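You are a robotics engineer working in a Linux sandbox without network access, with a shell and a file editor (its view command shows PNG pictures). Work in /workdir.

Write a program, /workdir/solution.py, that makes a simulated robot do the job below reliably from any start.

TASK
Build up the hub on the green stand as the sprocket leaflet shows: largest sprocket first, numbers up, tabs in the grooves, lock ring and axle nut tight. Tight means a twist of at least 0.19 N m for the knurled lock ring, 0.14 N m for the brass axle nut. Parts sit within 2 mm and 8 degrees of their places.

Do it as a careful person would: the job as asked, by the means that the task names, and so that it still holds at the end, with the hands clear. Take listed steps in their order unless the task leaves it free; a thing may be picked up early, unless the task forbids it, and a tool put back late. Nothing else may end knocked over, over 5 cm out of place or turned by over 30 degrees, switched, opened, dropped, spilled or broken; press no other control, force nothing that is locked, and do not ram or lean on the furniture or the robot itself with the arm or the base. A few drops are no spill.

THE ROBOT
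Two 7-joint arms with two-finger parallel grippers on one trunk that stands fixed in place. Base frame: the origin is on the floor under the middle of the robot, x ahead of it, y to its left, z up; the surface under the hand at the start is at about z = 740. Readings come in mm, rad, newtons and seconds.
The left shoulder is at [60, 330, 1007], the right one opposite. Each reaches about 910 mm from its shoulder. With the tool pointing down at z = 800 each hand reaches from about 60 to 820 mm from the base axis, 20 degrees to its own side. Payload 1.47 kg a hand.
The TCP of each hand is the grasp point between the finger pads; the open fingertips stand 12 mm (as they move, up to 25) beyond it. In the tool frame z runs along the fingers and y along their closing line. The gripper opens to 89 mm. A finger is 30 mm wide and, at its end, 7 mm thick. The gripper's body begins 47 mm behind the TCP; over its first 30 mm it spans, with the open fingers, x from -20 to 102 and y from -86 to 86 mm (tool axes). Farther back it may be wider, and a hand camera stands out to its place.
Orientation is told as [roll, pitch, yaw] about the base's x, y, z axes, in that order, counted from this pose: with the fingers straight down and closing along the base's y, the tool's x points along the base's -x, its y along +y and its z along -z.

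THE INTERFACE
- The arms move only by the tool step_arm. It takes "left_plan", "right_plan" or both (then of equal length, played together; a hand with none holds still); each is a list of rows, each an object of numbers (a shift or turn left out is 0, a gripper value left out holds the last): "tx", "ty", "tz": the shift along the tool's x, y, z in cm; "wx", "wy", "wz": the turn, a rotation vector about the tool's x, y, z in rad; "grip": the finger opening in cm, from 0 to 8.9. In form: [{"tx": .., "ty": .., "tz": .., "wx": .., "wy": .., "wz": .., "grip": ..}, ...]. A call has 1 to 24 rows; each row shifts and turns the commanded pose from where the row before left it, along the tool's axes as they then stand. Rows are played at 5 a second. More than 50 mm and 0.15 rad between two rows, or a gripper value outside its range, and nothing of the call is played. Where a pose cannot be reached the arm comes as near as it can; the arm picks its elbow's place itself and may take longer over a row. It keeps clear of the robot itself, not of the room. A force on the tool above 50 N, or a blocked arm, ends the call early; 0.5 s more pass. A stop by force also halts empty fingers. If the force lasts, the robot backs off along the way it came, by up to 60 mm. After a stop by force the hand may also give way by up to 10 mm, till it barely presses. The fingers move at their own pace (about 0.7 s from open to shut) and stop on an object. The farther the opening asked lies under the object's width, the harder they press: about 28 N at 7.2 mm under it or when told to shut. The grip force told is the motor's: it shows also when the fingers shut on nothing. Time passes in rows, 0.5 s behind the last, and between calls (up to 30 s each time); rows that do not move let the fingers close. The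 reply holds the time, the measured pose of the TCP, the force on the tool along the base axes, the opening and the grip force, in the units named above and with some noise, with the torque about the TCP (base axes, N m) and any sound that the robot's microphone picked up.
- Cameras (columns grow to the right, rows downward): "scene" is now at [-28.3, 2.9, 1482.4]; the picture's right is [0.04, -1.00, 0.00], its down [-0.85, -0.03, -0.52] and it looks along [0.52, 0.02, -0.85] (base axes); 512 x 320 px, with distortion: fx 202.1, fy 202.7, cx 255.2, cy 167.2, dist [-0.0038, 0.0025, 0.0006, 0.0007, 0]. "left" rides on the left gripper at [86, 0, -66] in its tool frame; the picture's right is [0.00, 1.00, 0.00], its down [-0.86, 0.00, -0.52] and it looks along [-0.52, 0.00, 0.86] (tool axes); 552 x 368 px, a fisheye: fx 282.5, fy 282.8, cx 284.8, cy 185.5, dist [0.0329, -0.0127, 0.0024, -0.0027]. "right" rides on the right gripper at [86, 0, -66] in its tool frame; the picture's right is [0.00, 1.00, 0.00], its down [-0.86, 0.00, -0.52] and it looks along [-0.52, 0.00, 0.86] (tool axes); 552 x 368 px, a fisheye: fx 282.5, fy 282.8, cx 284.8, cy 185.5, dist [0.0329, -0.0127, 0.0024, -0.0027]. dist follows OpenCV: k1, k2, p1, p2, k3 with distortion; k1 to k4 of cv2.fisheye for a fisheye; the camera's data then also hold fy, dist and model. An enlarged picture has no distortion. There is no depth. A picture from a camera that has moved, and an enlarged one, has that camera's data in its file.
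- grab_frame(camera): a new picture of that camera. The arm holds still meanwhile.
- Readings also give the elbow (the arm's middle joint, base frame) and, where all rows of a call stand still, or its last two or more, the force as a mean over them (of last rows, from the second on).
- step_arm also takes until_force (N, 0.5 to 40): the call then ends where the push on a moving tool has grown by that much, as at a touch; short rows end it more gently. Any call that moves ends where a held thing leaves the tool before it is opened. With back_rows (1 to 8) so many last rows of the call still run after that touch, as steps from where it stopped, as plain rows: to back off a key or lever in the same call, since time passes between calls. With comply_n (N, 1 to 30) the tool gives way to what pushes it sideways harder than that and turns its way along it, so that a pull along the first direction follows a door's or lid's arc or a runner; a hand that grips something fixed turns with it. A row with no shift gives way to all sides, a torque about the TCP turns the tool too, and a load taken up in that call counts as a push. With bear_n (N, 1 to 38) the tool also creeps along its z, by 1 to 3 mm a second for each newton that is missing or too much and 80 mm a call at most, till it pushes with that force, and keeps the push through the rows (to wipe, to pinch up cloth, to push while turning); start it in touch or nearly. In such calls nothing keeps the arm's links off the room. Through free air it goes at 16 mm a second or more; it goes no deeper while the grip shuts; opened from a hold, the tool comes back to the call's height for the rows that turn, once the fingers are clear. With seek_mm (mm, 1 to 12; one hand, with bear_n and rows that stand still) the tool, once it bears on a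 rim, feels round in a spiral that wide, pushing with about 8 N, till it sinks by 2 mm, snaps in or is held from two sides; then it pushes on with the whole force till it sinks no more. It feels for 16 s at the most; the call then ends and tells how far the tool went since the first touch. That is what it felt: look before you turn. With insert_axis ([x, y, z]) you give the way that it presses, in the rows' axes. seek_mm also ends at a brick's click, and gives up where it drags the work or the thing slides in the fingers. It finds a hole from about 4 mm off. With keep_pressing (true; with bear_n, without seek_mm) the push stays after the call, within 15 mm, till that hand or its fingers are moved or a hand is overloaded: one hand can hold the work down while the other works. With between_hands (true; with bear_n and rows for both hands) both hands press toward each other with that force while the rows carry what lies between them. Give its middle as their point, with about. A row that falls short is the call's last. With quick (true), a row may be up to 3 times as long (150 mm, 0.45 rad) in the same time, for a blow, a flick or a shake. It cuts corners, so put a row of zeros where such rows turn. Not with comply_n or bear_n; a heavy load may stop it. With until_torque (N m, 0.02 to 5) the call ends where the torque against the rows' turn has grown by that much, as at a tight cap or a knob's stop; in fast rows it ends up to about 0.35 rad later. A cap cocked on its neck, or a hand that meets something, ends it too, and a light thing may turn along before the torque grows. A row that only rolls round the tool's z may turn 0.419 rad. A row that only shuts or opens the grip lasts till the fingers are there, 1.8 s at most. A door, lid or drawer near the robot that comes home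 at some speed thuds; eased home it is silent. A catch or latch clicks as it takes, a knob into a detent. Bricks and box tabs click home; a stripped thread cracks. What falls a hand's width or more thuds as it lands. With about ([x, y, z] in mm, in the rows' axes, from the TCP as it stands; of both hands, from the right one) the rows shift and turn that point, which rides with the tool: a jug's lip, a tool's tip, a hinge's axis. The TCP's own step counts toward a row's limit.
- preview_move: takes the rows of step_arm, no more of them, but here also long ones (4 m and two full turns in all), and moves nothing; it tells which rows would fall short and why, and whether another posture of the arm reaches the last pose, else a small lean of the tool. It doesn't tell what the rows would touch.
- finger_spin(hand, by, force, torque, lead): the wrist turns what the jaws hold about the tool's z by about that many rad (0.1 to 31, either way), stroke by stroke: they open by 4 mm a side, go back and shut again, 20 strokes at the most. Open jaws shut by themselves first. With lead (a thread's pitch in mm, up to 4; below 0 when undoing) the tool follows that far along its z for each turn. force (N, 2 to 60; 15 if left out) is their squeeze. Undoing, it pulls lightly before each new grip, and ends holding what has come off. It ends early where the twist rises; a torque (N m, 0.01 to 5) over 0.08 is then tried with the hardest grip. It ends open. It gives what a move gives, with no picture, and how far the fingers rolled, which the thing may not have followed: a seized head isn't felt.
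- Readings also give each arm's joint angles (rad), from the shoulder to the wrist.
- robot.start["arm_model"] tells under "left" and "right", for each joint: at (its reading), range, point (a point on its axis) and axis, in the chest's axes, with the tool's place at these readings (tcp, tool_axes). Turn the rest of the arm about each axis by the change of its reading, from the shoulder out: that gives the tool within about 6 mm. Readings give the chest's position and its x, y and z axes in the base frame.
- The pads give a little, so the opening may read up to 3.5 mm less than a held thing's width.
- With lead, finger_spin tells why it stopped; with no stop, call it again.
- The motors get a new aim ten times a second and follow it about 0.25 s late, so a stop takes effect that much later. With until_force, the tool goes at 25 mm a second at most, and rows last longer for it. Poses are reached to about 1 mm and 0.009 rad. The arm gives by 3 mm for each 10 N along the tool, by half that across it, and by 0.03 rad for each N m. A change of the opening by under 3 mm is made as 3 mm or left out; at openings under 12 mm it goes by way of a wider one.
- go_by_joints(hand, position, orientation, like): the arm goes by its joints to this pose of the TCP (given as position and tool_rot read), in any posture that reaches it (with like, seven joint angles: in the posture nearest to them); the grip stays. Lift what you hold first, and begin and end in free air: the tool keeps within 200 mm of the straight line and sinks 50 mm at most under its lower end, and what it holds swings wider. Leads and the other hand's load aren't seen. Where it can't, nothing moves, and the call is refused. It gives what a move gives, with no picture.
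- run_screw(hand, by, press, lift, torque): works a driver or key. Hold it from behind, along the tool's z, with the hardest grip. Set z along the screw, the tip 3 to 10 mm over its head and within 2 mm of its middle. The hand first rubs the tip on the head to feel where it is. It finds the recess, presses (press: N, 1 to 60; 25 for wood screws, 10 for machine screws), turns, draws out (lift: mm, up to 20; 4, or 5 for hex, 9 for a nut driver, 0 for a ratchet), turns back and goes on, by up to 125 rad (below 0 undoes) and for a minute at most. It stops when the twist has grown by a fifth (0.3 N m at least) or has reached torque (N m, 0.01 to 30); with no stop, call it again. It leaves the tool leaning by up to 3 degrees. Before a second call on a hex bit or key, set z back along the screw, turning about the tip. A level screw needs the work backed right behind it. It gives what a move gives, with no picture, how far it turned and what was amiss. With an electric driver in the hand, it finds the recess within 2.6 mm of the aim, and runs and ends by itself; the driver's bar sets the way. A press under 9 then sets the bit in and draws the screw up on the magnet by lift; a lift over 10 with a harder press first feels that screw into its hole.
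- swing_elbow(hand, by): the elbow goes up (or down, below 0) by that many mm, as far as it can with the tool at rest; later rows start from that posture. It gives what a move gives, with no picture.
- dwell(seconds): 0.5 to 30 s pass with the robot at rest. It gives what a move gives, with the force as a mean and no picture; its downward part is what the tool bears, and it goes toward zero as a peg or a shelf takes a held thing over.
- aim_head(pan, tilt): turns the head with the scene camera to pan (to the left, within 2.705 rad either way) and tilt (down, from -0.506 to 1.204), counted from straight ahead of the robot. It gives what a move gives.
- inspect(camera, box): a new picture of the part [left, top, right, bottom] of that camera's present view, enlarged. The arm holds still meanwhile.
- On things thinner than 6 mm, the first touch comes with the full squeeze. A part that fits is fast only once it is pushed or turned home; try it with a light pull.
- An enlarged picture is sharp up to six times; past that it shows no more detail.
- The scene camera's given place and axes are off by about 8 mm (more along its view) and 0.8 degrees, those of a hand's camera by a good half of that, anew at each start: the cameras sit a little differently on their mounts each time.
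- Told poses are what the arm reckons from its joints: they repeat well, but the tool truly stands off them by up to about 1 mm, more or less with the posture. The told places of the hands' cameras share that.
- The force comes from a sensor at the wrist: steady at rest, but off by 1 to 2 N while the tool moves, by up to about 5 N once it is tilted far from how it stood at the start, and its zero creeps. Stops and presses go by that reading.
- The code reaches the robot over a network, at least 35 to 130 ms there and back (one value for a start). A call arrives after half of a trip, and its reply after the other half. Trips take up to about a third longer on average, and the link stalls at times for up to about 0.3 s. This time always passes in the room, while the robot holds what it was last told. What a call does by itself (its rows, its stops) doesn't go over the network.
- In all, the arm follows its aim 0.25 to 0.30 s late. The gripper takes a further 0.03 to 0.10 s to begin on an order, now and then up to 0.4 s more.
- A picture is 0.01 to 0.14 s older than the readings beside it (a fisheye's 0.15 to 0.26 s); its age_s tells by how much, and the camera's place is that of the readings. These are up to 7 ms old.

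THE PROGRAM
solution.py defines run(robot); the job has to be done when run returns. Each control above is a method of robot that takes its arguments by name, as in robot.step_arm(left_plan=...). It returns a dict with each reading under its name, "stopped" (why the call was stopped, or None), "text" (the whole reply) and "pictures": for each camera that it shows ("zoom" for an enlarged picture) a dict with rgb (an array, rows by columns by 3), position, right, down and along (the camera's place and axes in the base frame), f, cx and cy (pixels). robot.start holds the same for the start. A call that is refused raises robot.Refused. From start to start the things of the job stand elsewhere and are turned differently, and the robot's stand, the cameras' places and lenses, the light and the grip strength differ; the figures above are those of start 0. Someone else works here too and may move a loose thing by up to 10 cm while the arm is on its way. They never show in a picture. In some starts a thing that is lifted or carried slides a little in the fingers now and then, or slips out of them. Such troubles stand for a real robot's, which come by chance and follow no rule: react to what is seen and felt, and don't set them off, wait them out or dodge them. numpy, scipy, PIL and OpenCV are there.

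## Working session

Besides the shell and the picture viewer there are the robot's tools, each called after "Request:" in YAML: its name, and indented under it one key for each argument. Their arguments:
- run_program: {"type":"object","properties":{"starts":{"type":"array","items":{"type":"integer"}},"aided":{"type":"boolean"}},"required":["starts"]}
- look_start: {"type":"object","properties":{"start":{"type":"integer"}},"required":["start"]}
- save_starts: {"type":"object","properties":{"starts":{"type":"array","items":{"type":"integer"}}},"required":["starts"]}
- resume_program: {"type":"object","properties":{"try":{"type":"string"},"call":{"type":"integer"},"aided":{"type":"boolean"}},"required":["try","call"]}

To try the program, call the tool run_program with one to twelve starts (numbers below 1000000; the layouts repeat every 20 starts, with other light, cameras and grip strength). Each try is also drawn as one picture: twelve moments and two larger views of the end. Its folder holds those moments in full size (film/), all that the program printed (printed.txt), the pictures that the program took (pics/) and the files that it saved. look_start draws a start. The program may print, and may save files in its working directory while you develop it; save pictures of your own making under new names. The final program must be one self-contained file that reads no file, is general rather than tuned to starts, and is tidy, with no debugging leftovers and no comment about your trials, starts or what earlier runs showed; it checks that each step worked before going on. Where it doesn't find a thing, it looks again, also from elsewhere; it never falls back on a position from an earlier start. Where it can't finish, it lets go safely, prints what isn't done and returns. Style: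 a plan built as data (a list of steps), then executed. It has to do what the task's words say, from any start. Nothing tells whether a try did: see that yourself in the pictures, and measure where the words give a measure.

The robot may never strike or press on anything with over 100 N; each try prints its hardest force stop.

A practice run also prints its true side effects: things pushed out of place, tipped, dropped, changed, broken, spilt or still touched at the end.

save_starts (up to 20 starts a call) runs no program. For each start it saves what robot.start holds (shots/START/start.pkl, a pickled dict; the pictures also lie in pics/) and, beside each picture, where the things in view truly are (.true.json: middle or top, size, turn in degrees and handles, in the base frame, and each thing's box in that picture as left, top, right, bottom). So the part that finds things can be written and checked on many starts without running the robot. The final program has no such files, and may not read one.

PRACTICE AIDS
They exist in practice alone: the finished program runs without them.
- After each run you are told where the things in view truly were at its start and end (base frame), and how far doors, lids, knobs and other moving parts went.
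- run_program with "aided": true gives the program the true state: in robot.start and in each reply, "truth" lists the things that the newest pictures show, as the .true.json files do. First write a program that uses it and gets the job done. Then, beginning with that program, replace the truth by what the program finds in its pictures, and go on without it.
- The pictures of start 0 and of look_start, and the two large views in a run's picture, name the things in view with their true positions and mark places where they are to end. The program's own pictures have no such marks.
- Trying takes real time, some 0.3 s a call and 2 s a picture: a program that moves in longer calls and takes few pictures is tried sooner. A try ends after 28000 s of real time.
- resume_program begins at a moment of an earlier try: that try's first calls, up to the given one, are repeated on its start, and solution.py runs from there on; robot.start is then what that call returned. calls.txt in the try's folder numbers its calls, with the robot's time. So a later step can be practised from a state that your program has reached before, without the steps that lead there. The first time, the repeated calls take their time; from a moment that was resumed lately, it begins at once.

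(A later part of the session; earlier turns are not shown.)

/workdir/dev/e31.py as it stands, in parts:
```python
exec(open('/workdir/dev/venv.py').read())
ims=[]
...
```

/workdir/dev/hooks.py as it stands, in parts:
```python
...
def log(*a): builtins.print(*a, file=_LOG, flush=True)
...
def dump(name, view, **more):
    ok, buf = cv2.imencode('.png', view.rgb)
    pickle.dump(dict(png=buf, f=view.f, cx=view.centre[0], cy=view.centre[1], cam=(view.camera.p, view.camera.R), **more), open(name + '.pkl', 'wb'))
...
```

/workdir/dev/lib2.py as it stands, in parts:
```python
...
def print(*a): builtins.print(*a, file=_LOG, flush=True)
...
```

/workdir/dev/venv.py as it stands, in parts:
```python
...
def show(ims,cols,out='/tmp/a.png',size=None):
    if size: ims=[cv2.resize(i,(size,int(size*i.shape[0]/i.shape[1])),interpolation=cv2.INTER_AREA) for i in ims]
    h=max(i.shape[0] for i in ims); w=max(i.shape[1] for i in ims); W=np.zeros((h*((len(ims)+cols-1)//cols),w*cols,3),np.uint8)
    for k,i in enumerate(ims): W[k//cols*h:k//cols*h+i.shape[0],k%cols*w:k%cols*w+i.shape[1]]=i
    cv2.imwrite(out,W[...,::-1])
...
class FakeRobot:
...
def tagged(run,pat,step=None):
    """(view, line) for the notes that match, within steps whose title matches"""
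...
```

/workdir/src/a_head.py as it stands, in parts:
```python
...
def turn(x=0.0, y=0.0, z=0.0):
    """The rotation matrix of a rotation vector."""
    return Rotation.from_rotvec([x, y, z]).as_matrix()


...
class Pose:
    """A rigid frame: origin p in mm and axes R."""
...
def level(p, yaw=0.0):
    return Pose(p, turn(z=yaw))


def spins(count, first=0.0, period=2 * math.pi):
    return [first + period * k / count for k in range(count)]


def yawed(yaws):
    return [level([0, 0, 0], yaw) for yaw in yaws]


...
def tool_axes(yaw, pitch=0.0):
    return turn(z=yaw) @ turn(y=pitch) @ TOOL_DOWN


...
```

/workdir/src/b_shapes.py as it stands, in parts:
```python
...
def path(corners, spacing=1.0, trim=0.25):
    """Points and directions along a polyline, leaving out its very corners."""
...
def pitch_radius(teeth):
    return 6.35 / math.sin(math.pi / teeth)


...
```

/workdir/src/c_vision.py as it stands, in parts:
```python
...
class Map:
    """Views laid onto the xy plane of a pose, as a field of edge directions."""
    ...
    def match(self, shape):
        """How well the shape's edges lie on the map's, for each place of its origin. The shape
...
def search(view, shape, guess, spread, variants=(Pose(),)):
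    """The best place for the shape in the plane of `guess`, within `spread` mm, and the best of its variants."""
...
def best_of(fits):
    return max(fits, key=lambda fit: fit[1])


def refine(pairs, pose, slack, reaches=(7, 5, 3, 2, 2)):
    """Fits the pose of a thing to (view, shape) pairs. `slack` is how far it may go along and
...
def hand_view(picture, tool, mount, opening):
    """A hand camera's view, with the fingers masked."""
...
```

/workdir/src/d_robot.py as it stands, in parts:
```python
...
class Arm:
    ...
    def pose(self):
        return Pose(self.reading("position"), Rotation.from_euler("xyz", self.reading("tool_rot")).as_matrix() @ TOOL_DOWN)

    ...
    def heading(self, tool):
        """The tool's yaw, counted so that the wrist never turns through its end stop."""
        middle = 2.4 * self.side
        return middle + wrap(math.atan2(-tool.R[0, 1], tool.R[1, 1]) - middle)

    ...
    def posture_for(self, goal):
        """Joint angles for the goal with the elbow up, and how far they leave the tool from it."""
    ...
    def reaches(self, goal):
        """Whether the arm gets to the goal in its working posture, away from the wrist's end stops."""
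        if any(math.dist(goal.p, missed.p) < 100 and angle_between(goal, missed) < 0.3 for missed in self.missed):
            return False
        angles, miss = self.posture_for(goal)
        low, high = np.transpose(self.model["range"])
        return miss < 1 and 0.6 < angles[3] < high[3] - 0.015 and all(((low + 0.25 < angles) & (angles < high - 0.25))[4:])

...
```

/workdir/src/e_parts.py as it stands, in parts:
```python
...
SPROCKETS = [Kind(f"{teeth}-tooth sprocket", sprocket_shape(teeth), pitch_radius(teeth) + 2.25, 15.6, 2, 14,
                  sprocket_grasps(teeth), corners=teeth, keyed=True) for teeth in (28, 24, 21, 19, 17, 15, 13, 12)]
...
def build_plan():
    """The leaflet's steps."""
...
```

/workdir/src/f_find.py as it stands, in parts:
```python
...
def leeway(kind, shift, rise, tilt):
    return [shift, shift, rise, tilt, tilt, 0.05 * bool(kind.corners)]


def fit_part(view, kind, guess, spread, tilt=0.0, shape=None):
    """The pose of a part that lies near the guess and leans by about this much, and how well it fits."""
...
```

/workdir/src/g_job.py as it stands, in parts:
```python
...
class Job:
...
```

```bash
cd /workdir && cat > dev/labels.py <<'EOF'
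exec(open('dev/venv.py').read())
K={k.name:k for k in SPROCKETS}
out=[]
for run in sorted(os.listdir('runs')):
    if not re.match('03[1-7]',run) or not os.path.exists(f'runs/{run}/log.txt'): continue
    for v,l in tagged(run,r'look \d\d-tooth'):
        name=re.search(r'\d\d-tooth sprocket',l)[0]; n=[float(x) for x in re.findall(r'-?\d+\.\d*',l.split('sprocket')[1])]
        if n[5]<0.57: continue
        if run.startswith(('035','036','037')) and np.random.rand()<0.8: continue
        k=K[name]
        if n[4]<0.05: pose,s=refine([(v,k.shape)],level(n[:3],n[3]),leeway(k,1,1,0.02))
        else: pose,s=best_of([fit_part(v,k,level(n[:3]),3,t) for t in (0.15,0.3)])
        out.append((run,k.corners,v.z,(pose.p,pose.R),s))
for o in out: o[2].pop('rgb')
pickle.dump(out,open('/tmp/labels.pkl','wb')); print(len(out))
EOF
time python3 dev/labels.py; cat > /tmp/x.py <<'EOF'
exec(open('dev/venv.py').read())
D=pickle.load(open('/tmp/labels.pkl','rb'))
def mk(z):
    z=dict(z); z['rgb']=cv2.imdecode(z['png'],1); T=Pose(*z['tool']); return hand_view(z,T,T.inv*Pose(*z['cam']),z['w'])
ims=[]
for run,n,z,p,s in sorted(D,key=lambda d:d[1])[::2]:
    c=Map([mk(z)],Pose(*p)*Pose([-20,0,0]),9,0.15); im=c.rgb.astype(np.uint8)[::-1].copy(); cv2.putText(im,f'{n} {run[1:3]}.{run[9:]}',(0,10),0,0.35,(255,0,255)); ims.append(im)
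show(ims,12)
EOF
python3 /tmp/x.py
```

```text
160
real	1m23.800s
user	1m23.077s
sys	0m0.494s
```

View /tmp/a.png

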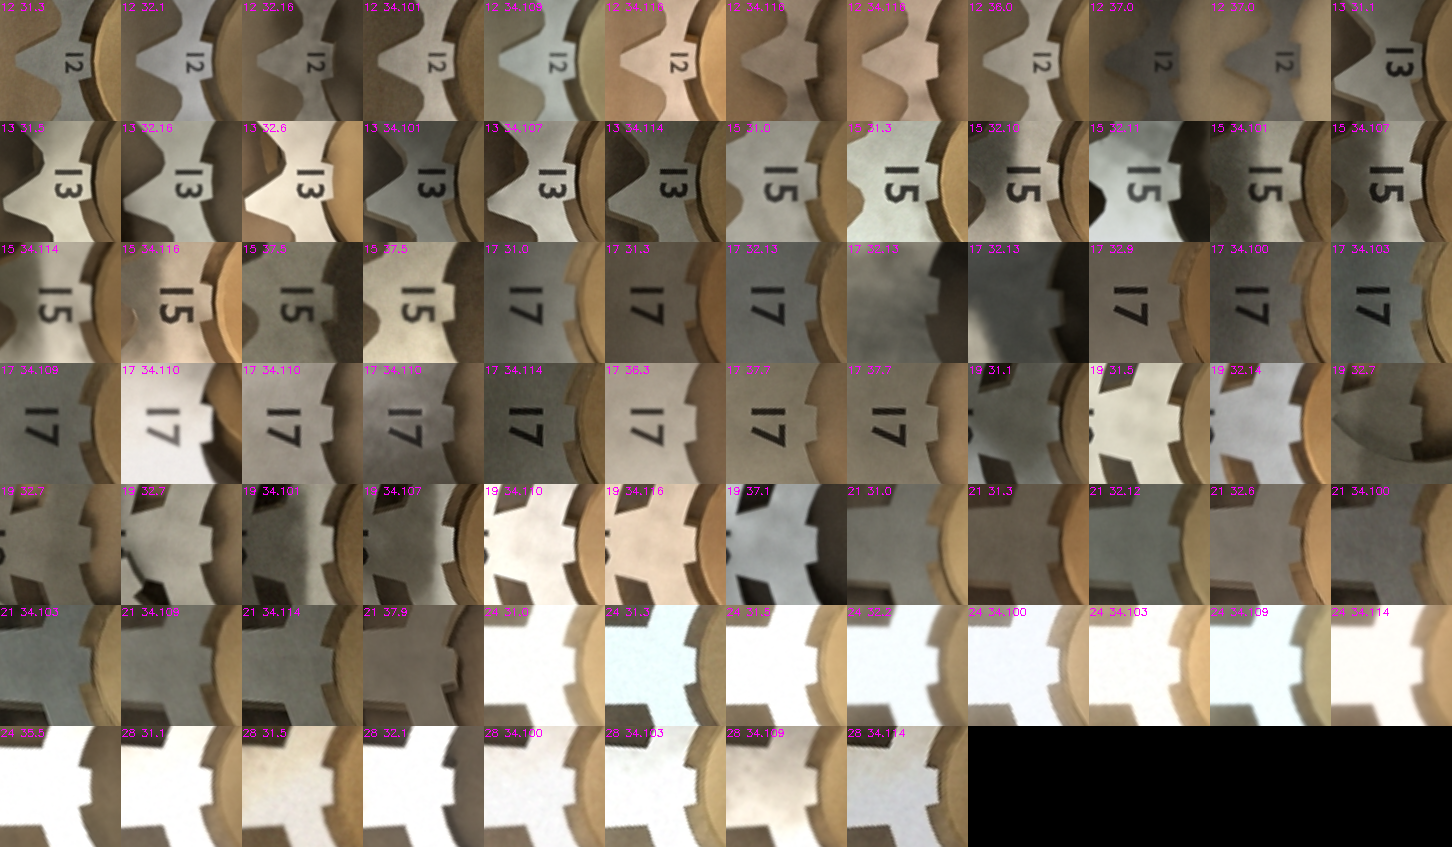

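```bash
cd /workdir && cat > /tmp/x.py <<'EOF'
exec(open('dev/venv.py').read())
D=pickle.load(open('/tmp/labels.pkl','rb'))
def mk(z):
    z=dict(z); z['rgb']=cv2.imdecode(z['png'],1); T=Pose(*z['tool']); return hand_view(z,T,T.inv*Pose(*z['cam']),z['w'])
ims=[]
for run,n,z,p,s in [d for d in sorted(D,key=lambda d:d[1]) if d[1]>=19]:
    c=Map([mk(z)],Pose(*p)*Pose([-pitch_radius(n)+7,0,0]),7,0.15); im=c.rgb.astype(np.uint8)[::-1].copy(); cv2.putText(im,f'{n} {run[1:3]}.{run[9:]}',(0,10),0,0.35,(255,0,255)); ims.append(im)
show(ims,16)
EOF
python3 /tmp/x.py
```

```text
(no output)
```

View /tmp/a.png

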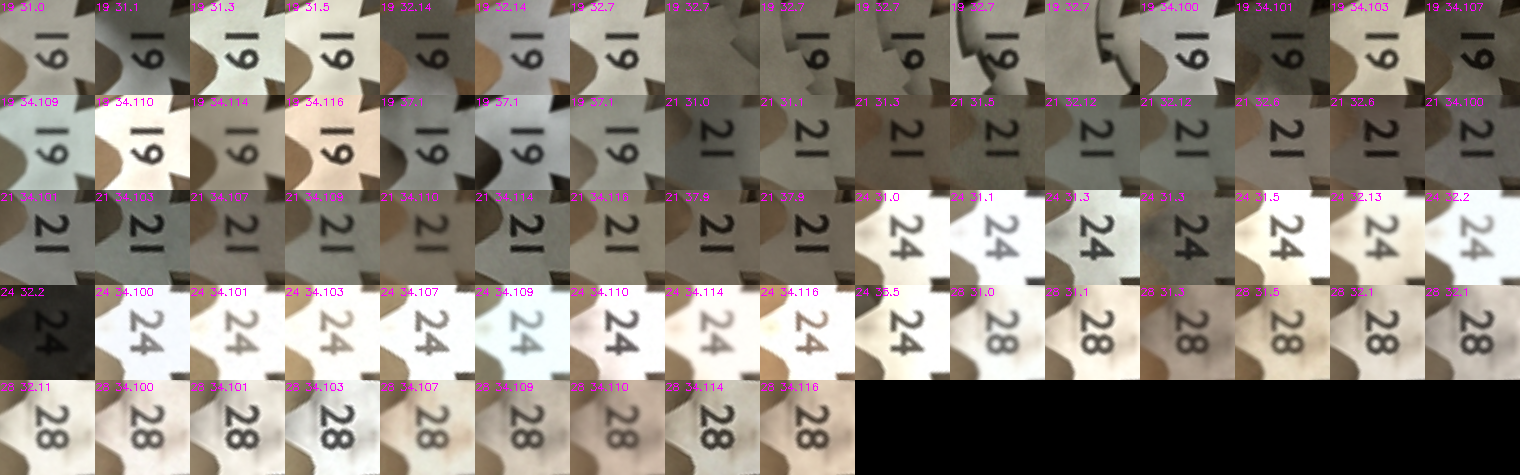

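```bash
cd /workdir && cat > /tmp/x.py <<'EOF'
exec(open('dev/venv.py').read())
D=pickle.load(open('/tmp/labels.pkl','rb'))
def mk(z):
    z=dict(z); z['rgb']=cv2.imdecode(z['png'],1); T=Pose(*z['tool']); return hand_view(z,T,T.inv*Pose(*z['cam']),z['w'])
def ink(view,teeth,pose):
    root=pitch_radius(teeth)-4.05
    r=root-2.35 if teeth>=19 else (15.6+root)/2
    size=min(2.2,(root-15.6)/4)
    out=[]
    for spin in yawed(spins(3)):
        c=Map([view],pose*spin*Pose([-r,0,0]),6,0.15)
        g=cv2.GaussianBlur(c.rgb.mean(2),(0,0),1.2)
        paper=cv2.morphologyEx(g,cv2.MORPH_CLOSE,np.ones((15,15)))
        a,b=int(1.4*size/.15),int(size/.15); m=c.half[0]
        out.append(((paper-g)/(paper+10))[m-a:m+a+1,m-b:m+b+1].mean())
    return out
R=[]
for run,n,z,p,s in sorted(D,key=lambda d:d[1]):
    R.append((run,n,round(s,2),np.sort(ink(mk(z),n,Pose(*p)))[::-1]))
for n in sorted({r[1] for r in R}):
    print(n,'best',np.sort([r[3][0] for r in R if r[1]==n])[:8],'second',np.sort([r[3][1] for r in R if r[1]==n])[::-1][:5])
np.set_printoptions(precision=3)
for r in R:
    if r[3][0]<0.09 or r[3][1]>0.04: print(r)
EOF
python3 /tmp/x.py; python3 - <<'EOF'
import pickle,numpy as np
s=pickle.load(open('/workdir/shots/0/start.pkl','rb'))
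print(np.round(s['arm_model']['left']['range'],2).tolist()); print(np.round(s['arm_model']['right']['range'],2).tolist())
EOF
```

```text
12 best [0.   0.   0.01 0.01 0.01 0.16 0.17 0.18] second [0.01 0.01 0.01 0.01 0.01]
13 best [0.2  0.2  0.22 0.23 0.23 0.23 0.24 0.24] second [0.02 0.02 0.01 0.01 0.01]
15 best [0.2  0.21 0.21 0.21 0.22 0.22 0.22 0.23] second [0.05 0.02 0.02 0.02 0.01]
17 best [0.01 0.01 0.01 0.01 0.02 0.02 0.16 0.16] second [0.02 0.02 0.02 0.02 0.02]
19 best [0.01 0.08 0.17 0.17 0.17 0.17 0.17 0.18] second [0.01 0.01 0.01 0.01 0.01]
21 best [0.16 0.18 0.18 0.18 0.18 0.18 0.18 0.18] second [0.02 0.02 0.02 0.02 0.02]
24 best [0.13 0.14 0.14 0.14 0.15 0.15 0.15 0.17] second [0.04 0.03 0.02 0.02 0.02]
28 best [0.17 0.19 0.2  0.2  0.21 0.22 0.23 0.23] second [0.03 0.02 0.02 0.02 0.01]
('034_start116', 12, 0.83, array([0.008, 0.004, 0.004], dtype=float32))
('034_start116', 12, 0.82, array([0.008, 0.004, 0.004], dtype=float32))
('034_start116', 12, 0.85, array([0.009, 0.006, 0.002], dtype=float32))
('034_start116', 12, 0.75, array([0.002, 0.002, 0.001], dtype=float32))
('034_start116', 12, 0.76, array([0.002, 0.002, 0.001], dtype=float32))
('032_start11', 15, 0.79, array([0.21 , 0.05 , 0.002], dtype=float32))
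('032_start13', 17, 0.81, array([0.019, 0.007, 0.006], dtype=float32))
('032_start13', 17, 0.81, array([0.01 , 0.009, 0.006], dtype=float32))
('032_start13', 17, 0.82, array([0.011, 0.009, 0.003], dtype=float32))
('032_start13', 17, 0.83, array([0.011, 0.009, 0.009], dtype=float32))
('032_start13', 17, 0.83, array([0.009, 0.008, 0.007], dtype=float32))
('032_start9', 17, 0.87, array([0.02 , 0.007, 0.002], dtype=float32))
('032_start7', 19, 0.62, array([0.014, 0.011, 0.01 ], dtype=float32))
('032_start7', 19, 0.59, array([0.079, 0.009, 0.006], dtype=float32))
[[-3.05, 3.05], [-2.02, 2.06], [-3.05, 3.05], [-0.05, 3.16], [-3.05, 3.05], [-1.66, 3.11], [-3.05, 3.05]]
[[-3.05, 3.05], [-2.02, 2.06], [-3.05, 3.05], [-0.05, 3.16], [-3.05, 3.05], [-1.66, 3.11], [-3.05, 3.05]]
```

```bash
cd /workdir && cat > /tmp/x.py <<'EOF'
exec(open('dev/venv.py').read())
job=Job(FakeRobot(0),build_plan())
for arm in job.arms:
  print(arm.name, arm.posture_for(arm.parking)[0], arm.posture_for(Pose([435,0,950],tool_axes(arm.side*1.57)))[0])
arm=job.arms[0]
for x,z in ((430,1060),(520,1060)):
  for pitch in (0,0.785):
    print('x,z',x,z,'pitch',pitch)
    for spin in np.arange(-2.1,2.2,0.7):
        R=turn(x=-math.pi/2)@tool_axes(math.pi/2+spin,pitch)
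        T=Pose(np.array([x,0,z])-20*R[:,2],R); q,m=arm.posture_for(T)
        print('  ',round(spin,2),q,round(m,1),arm.reaches(T),'heading',round(arm.heading(T),2),'z',R[:,2],'x',R[:,0])
EOF
python3 /tmp/x.py
```

```text
left [-0.18 -0.79 -0.3   2.51 -0.21  1.41 -1.93] [ 1.01  0.12 -0.3   1.95  0.04  1.07 -0.88]
right [-0.19 -0.79 -0.3   2.51 -0.21  1.41 -1.93] [ 1.01  0.12 -0.3   1.96  0.04  1.07 -0.88]
x,z 430 1060 pitch 0
   -2.1 [ 0.51 -0.09 -0.3   2.45  1.7   1.41  1.81] 0.0 True heading 4.71 z [ 0. -1. -0.] x [-0.86  0.   -0.5 ]
   -1.4 [ 0.51 -0.09 -0.3   2.45  1.7   1.41 -3.77] 0.0 False heading 1.57 z [ 0. -1. -0.] x [-0.99 -0.    0.17]
   -0.7 [ 0.51 -0.09 -0.3   2.45  1.7   1.41 -3.07] 0.0 False heading 1.57 z [ 0. -1. -0.] x [-0.64 -0.    0.76]
   -0.0 [ 0.51 -0.09 -0.3   2.45  1.7   1.41 -2.37] 0.0 True heading 1.57 z [ 0. -1. -0.] x [-0. -0.  1.]
   0.7 [ 0.51 -0.09 -0.3   2.45  1.7   1.41 -1.67] 0.0 True heading 1.57 z [ 0. -1. -0.] x [ 0.64 -0.    0.76]
   1.4 [ 0.51 -0.09 -0.3   2.45  1.7   1.41 -0.97] 0.0 True heading 1.57 z [ 0. -1. -0.] x [ 0.99 -0.    0.17]
   2.1 [ 0.51 -0.09 -0.3   2.45  1.7   1.41 -0.27] 0.0 True heading 4.71 z [ 0. -1. -0.] x [ 0.86  0.   -0.5 ]
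x,z 430 1060 pitch 0.785
   -2.1 [ 0.48  0.34 -0.3   1.66  1.09  1.88  2.13] 0.0 True heading 4.71 z [-0.61 -0.71 -0.36] x [-0.61  0.71 -0.36]
   -1.4 [ 0.41  0.61 -0.3   1.62  1.4   2.23 -3.74] 0.0 False heading 1.57 z [-0.7  -0.71  0.12] x [-0.7   0.71  0.12]
   -0.7 [ 0.44  0.68 -0.3   1.9   1.75  2.39 -3.28] 0.0 False heading 1.57 z [-0.46 -0.71  0.54] x [-0.46  0.71  0.54]
   -0.0 [ 0.56  0.55 -0.3   2.37  2.19  2.39 -2.73] 0.0 True heading 1.57 z [-0.   -0.71  0.71] x [-0.    0.71  0.71]
   0.7 [ 0.79  0.12 -0.3   2.78  2.71  1.94 -2.11] 0.0 True heading 1.57 z [ 0.46 -0.71  0.54] x [0.46 0.71 0.54]
   1.4 [ 0.97 -0.44 -0.3   2.79  3.    0.91 -1.72] 0.0 False heading 1.57 z [ 0.7  -0.71  0.12] x [0.7  0.71 0.12]
   2.1 [ 0.8  -0.35 -0.3   2.78 -0.57 -0.53  2.25] 0.0 True heading 4.71 z [ 0.61 -0.71 -0.36] x [ 0.61  0.71 -0.36]
x,z 520 1060 pitch 0
   -2.1 [ 0.44  0.19 -0.3   2.13  1.71  1.5   1.87] 0.0 True heading 4.71 z [ 0. -1. -0.] x [-0.86  0.   -0.5 ]
   -1.4 [ 0.44  0.19 -0.3   2.13  1.71  1.5  -3.71] 0.0 False heading 1.57 z [ 0. -1. -0.] x [-0.99 -0.    0.17]
   -0.7 [ 0.44  0.19 -0.3   2.13  1.71  1.5  -3.01] 0.0 False heading 1.57 z [ 0. -1. -0.] x [-0.64 -0.    0.76]
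   -0.0 [ 0.44  0.19 -0.3   2.13  1.71  1.5  -2.31] 0.0 True heading 1.57 z [ 0. -1. -0.] x [-0. -0.  1.]
   0.7 [ 0.44  0.19 -0.3   2.13  1.71  1.5  -1.61] 0.0 True heading 1.57 z [ 0. -1. -0.] x [ 0.64 -0.    0.76]
   1.4 [ 0.44  0.19 -0.3   2.13  1.71  1.5  -0.91] 0.0 True heading 1.57 z [ 0. -1. -0.] x [ 0.99 -0.    0.17]
   2.1 [ 0.44  0.19 -0.3   2.13  1.71  1.5  -0.21] 0.0 True heading 4.71 z [ 0. -1. -0.] x [ 0.86  0.   -0.5 ]
x,z 520 1060 pitch 0.785
   -2.1 [ 0.36  0.69 -0.3   1.16  1.2   2.03  2.24] 0.0 True heading 4.71 z [-0.61 -0.71 -0.36] x [-0.61  0.71 -0.36]
   -1.4 [ 0.31  0.94 -0.3   1.1   1.59  2.31 -3.5 ] 0.0 False heading 1.57 z [-0.7  -0.71  0.12] x [-0.7   0.71  0.12]
   -0.7 [ 0.37  0.91 -0.3   1.52  1.94  2.4  -3.04] 0.0 False heading 1.57 z [-0.46 -0.71  0.54] x [-0.46  0.71  0.54]
   -0.0 [ 0.5   0.7  -0.3   2.07  2.31  2.33 -2.53] 0.0 True heading 1.57 z [-0.   -0.71  0.71] x [-0.    0.71  0.71]
   0.7 [ 0.68  0.3  -0.3   2.51  2.67  1.89 -1.99] 0.0 True heading 1.57 z [ 0.46 -0.71  0.54] x [0.46 0.71 0.54]
   1.4 [ 0.82 -0.15 -0.3   2.55  2.81  0.97 -1.52] 0.0 False heading 1.57 z [ 0.7  -0.71  0.12] x [0.7  0.71 0.12]
   2.1 [ 0.95 -0.21 -0.3   2.28  2.21  0.21 -0.39] 0.0 True heading 4.71 z [ 0.61 -0.71 -0.36] x [ 0.61  0.71 -0.36]
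```

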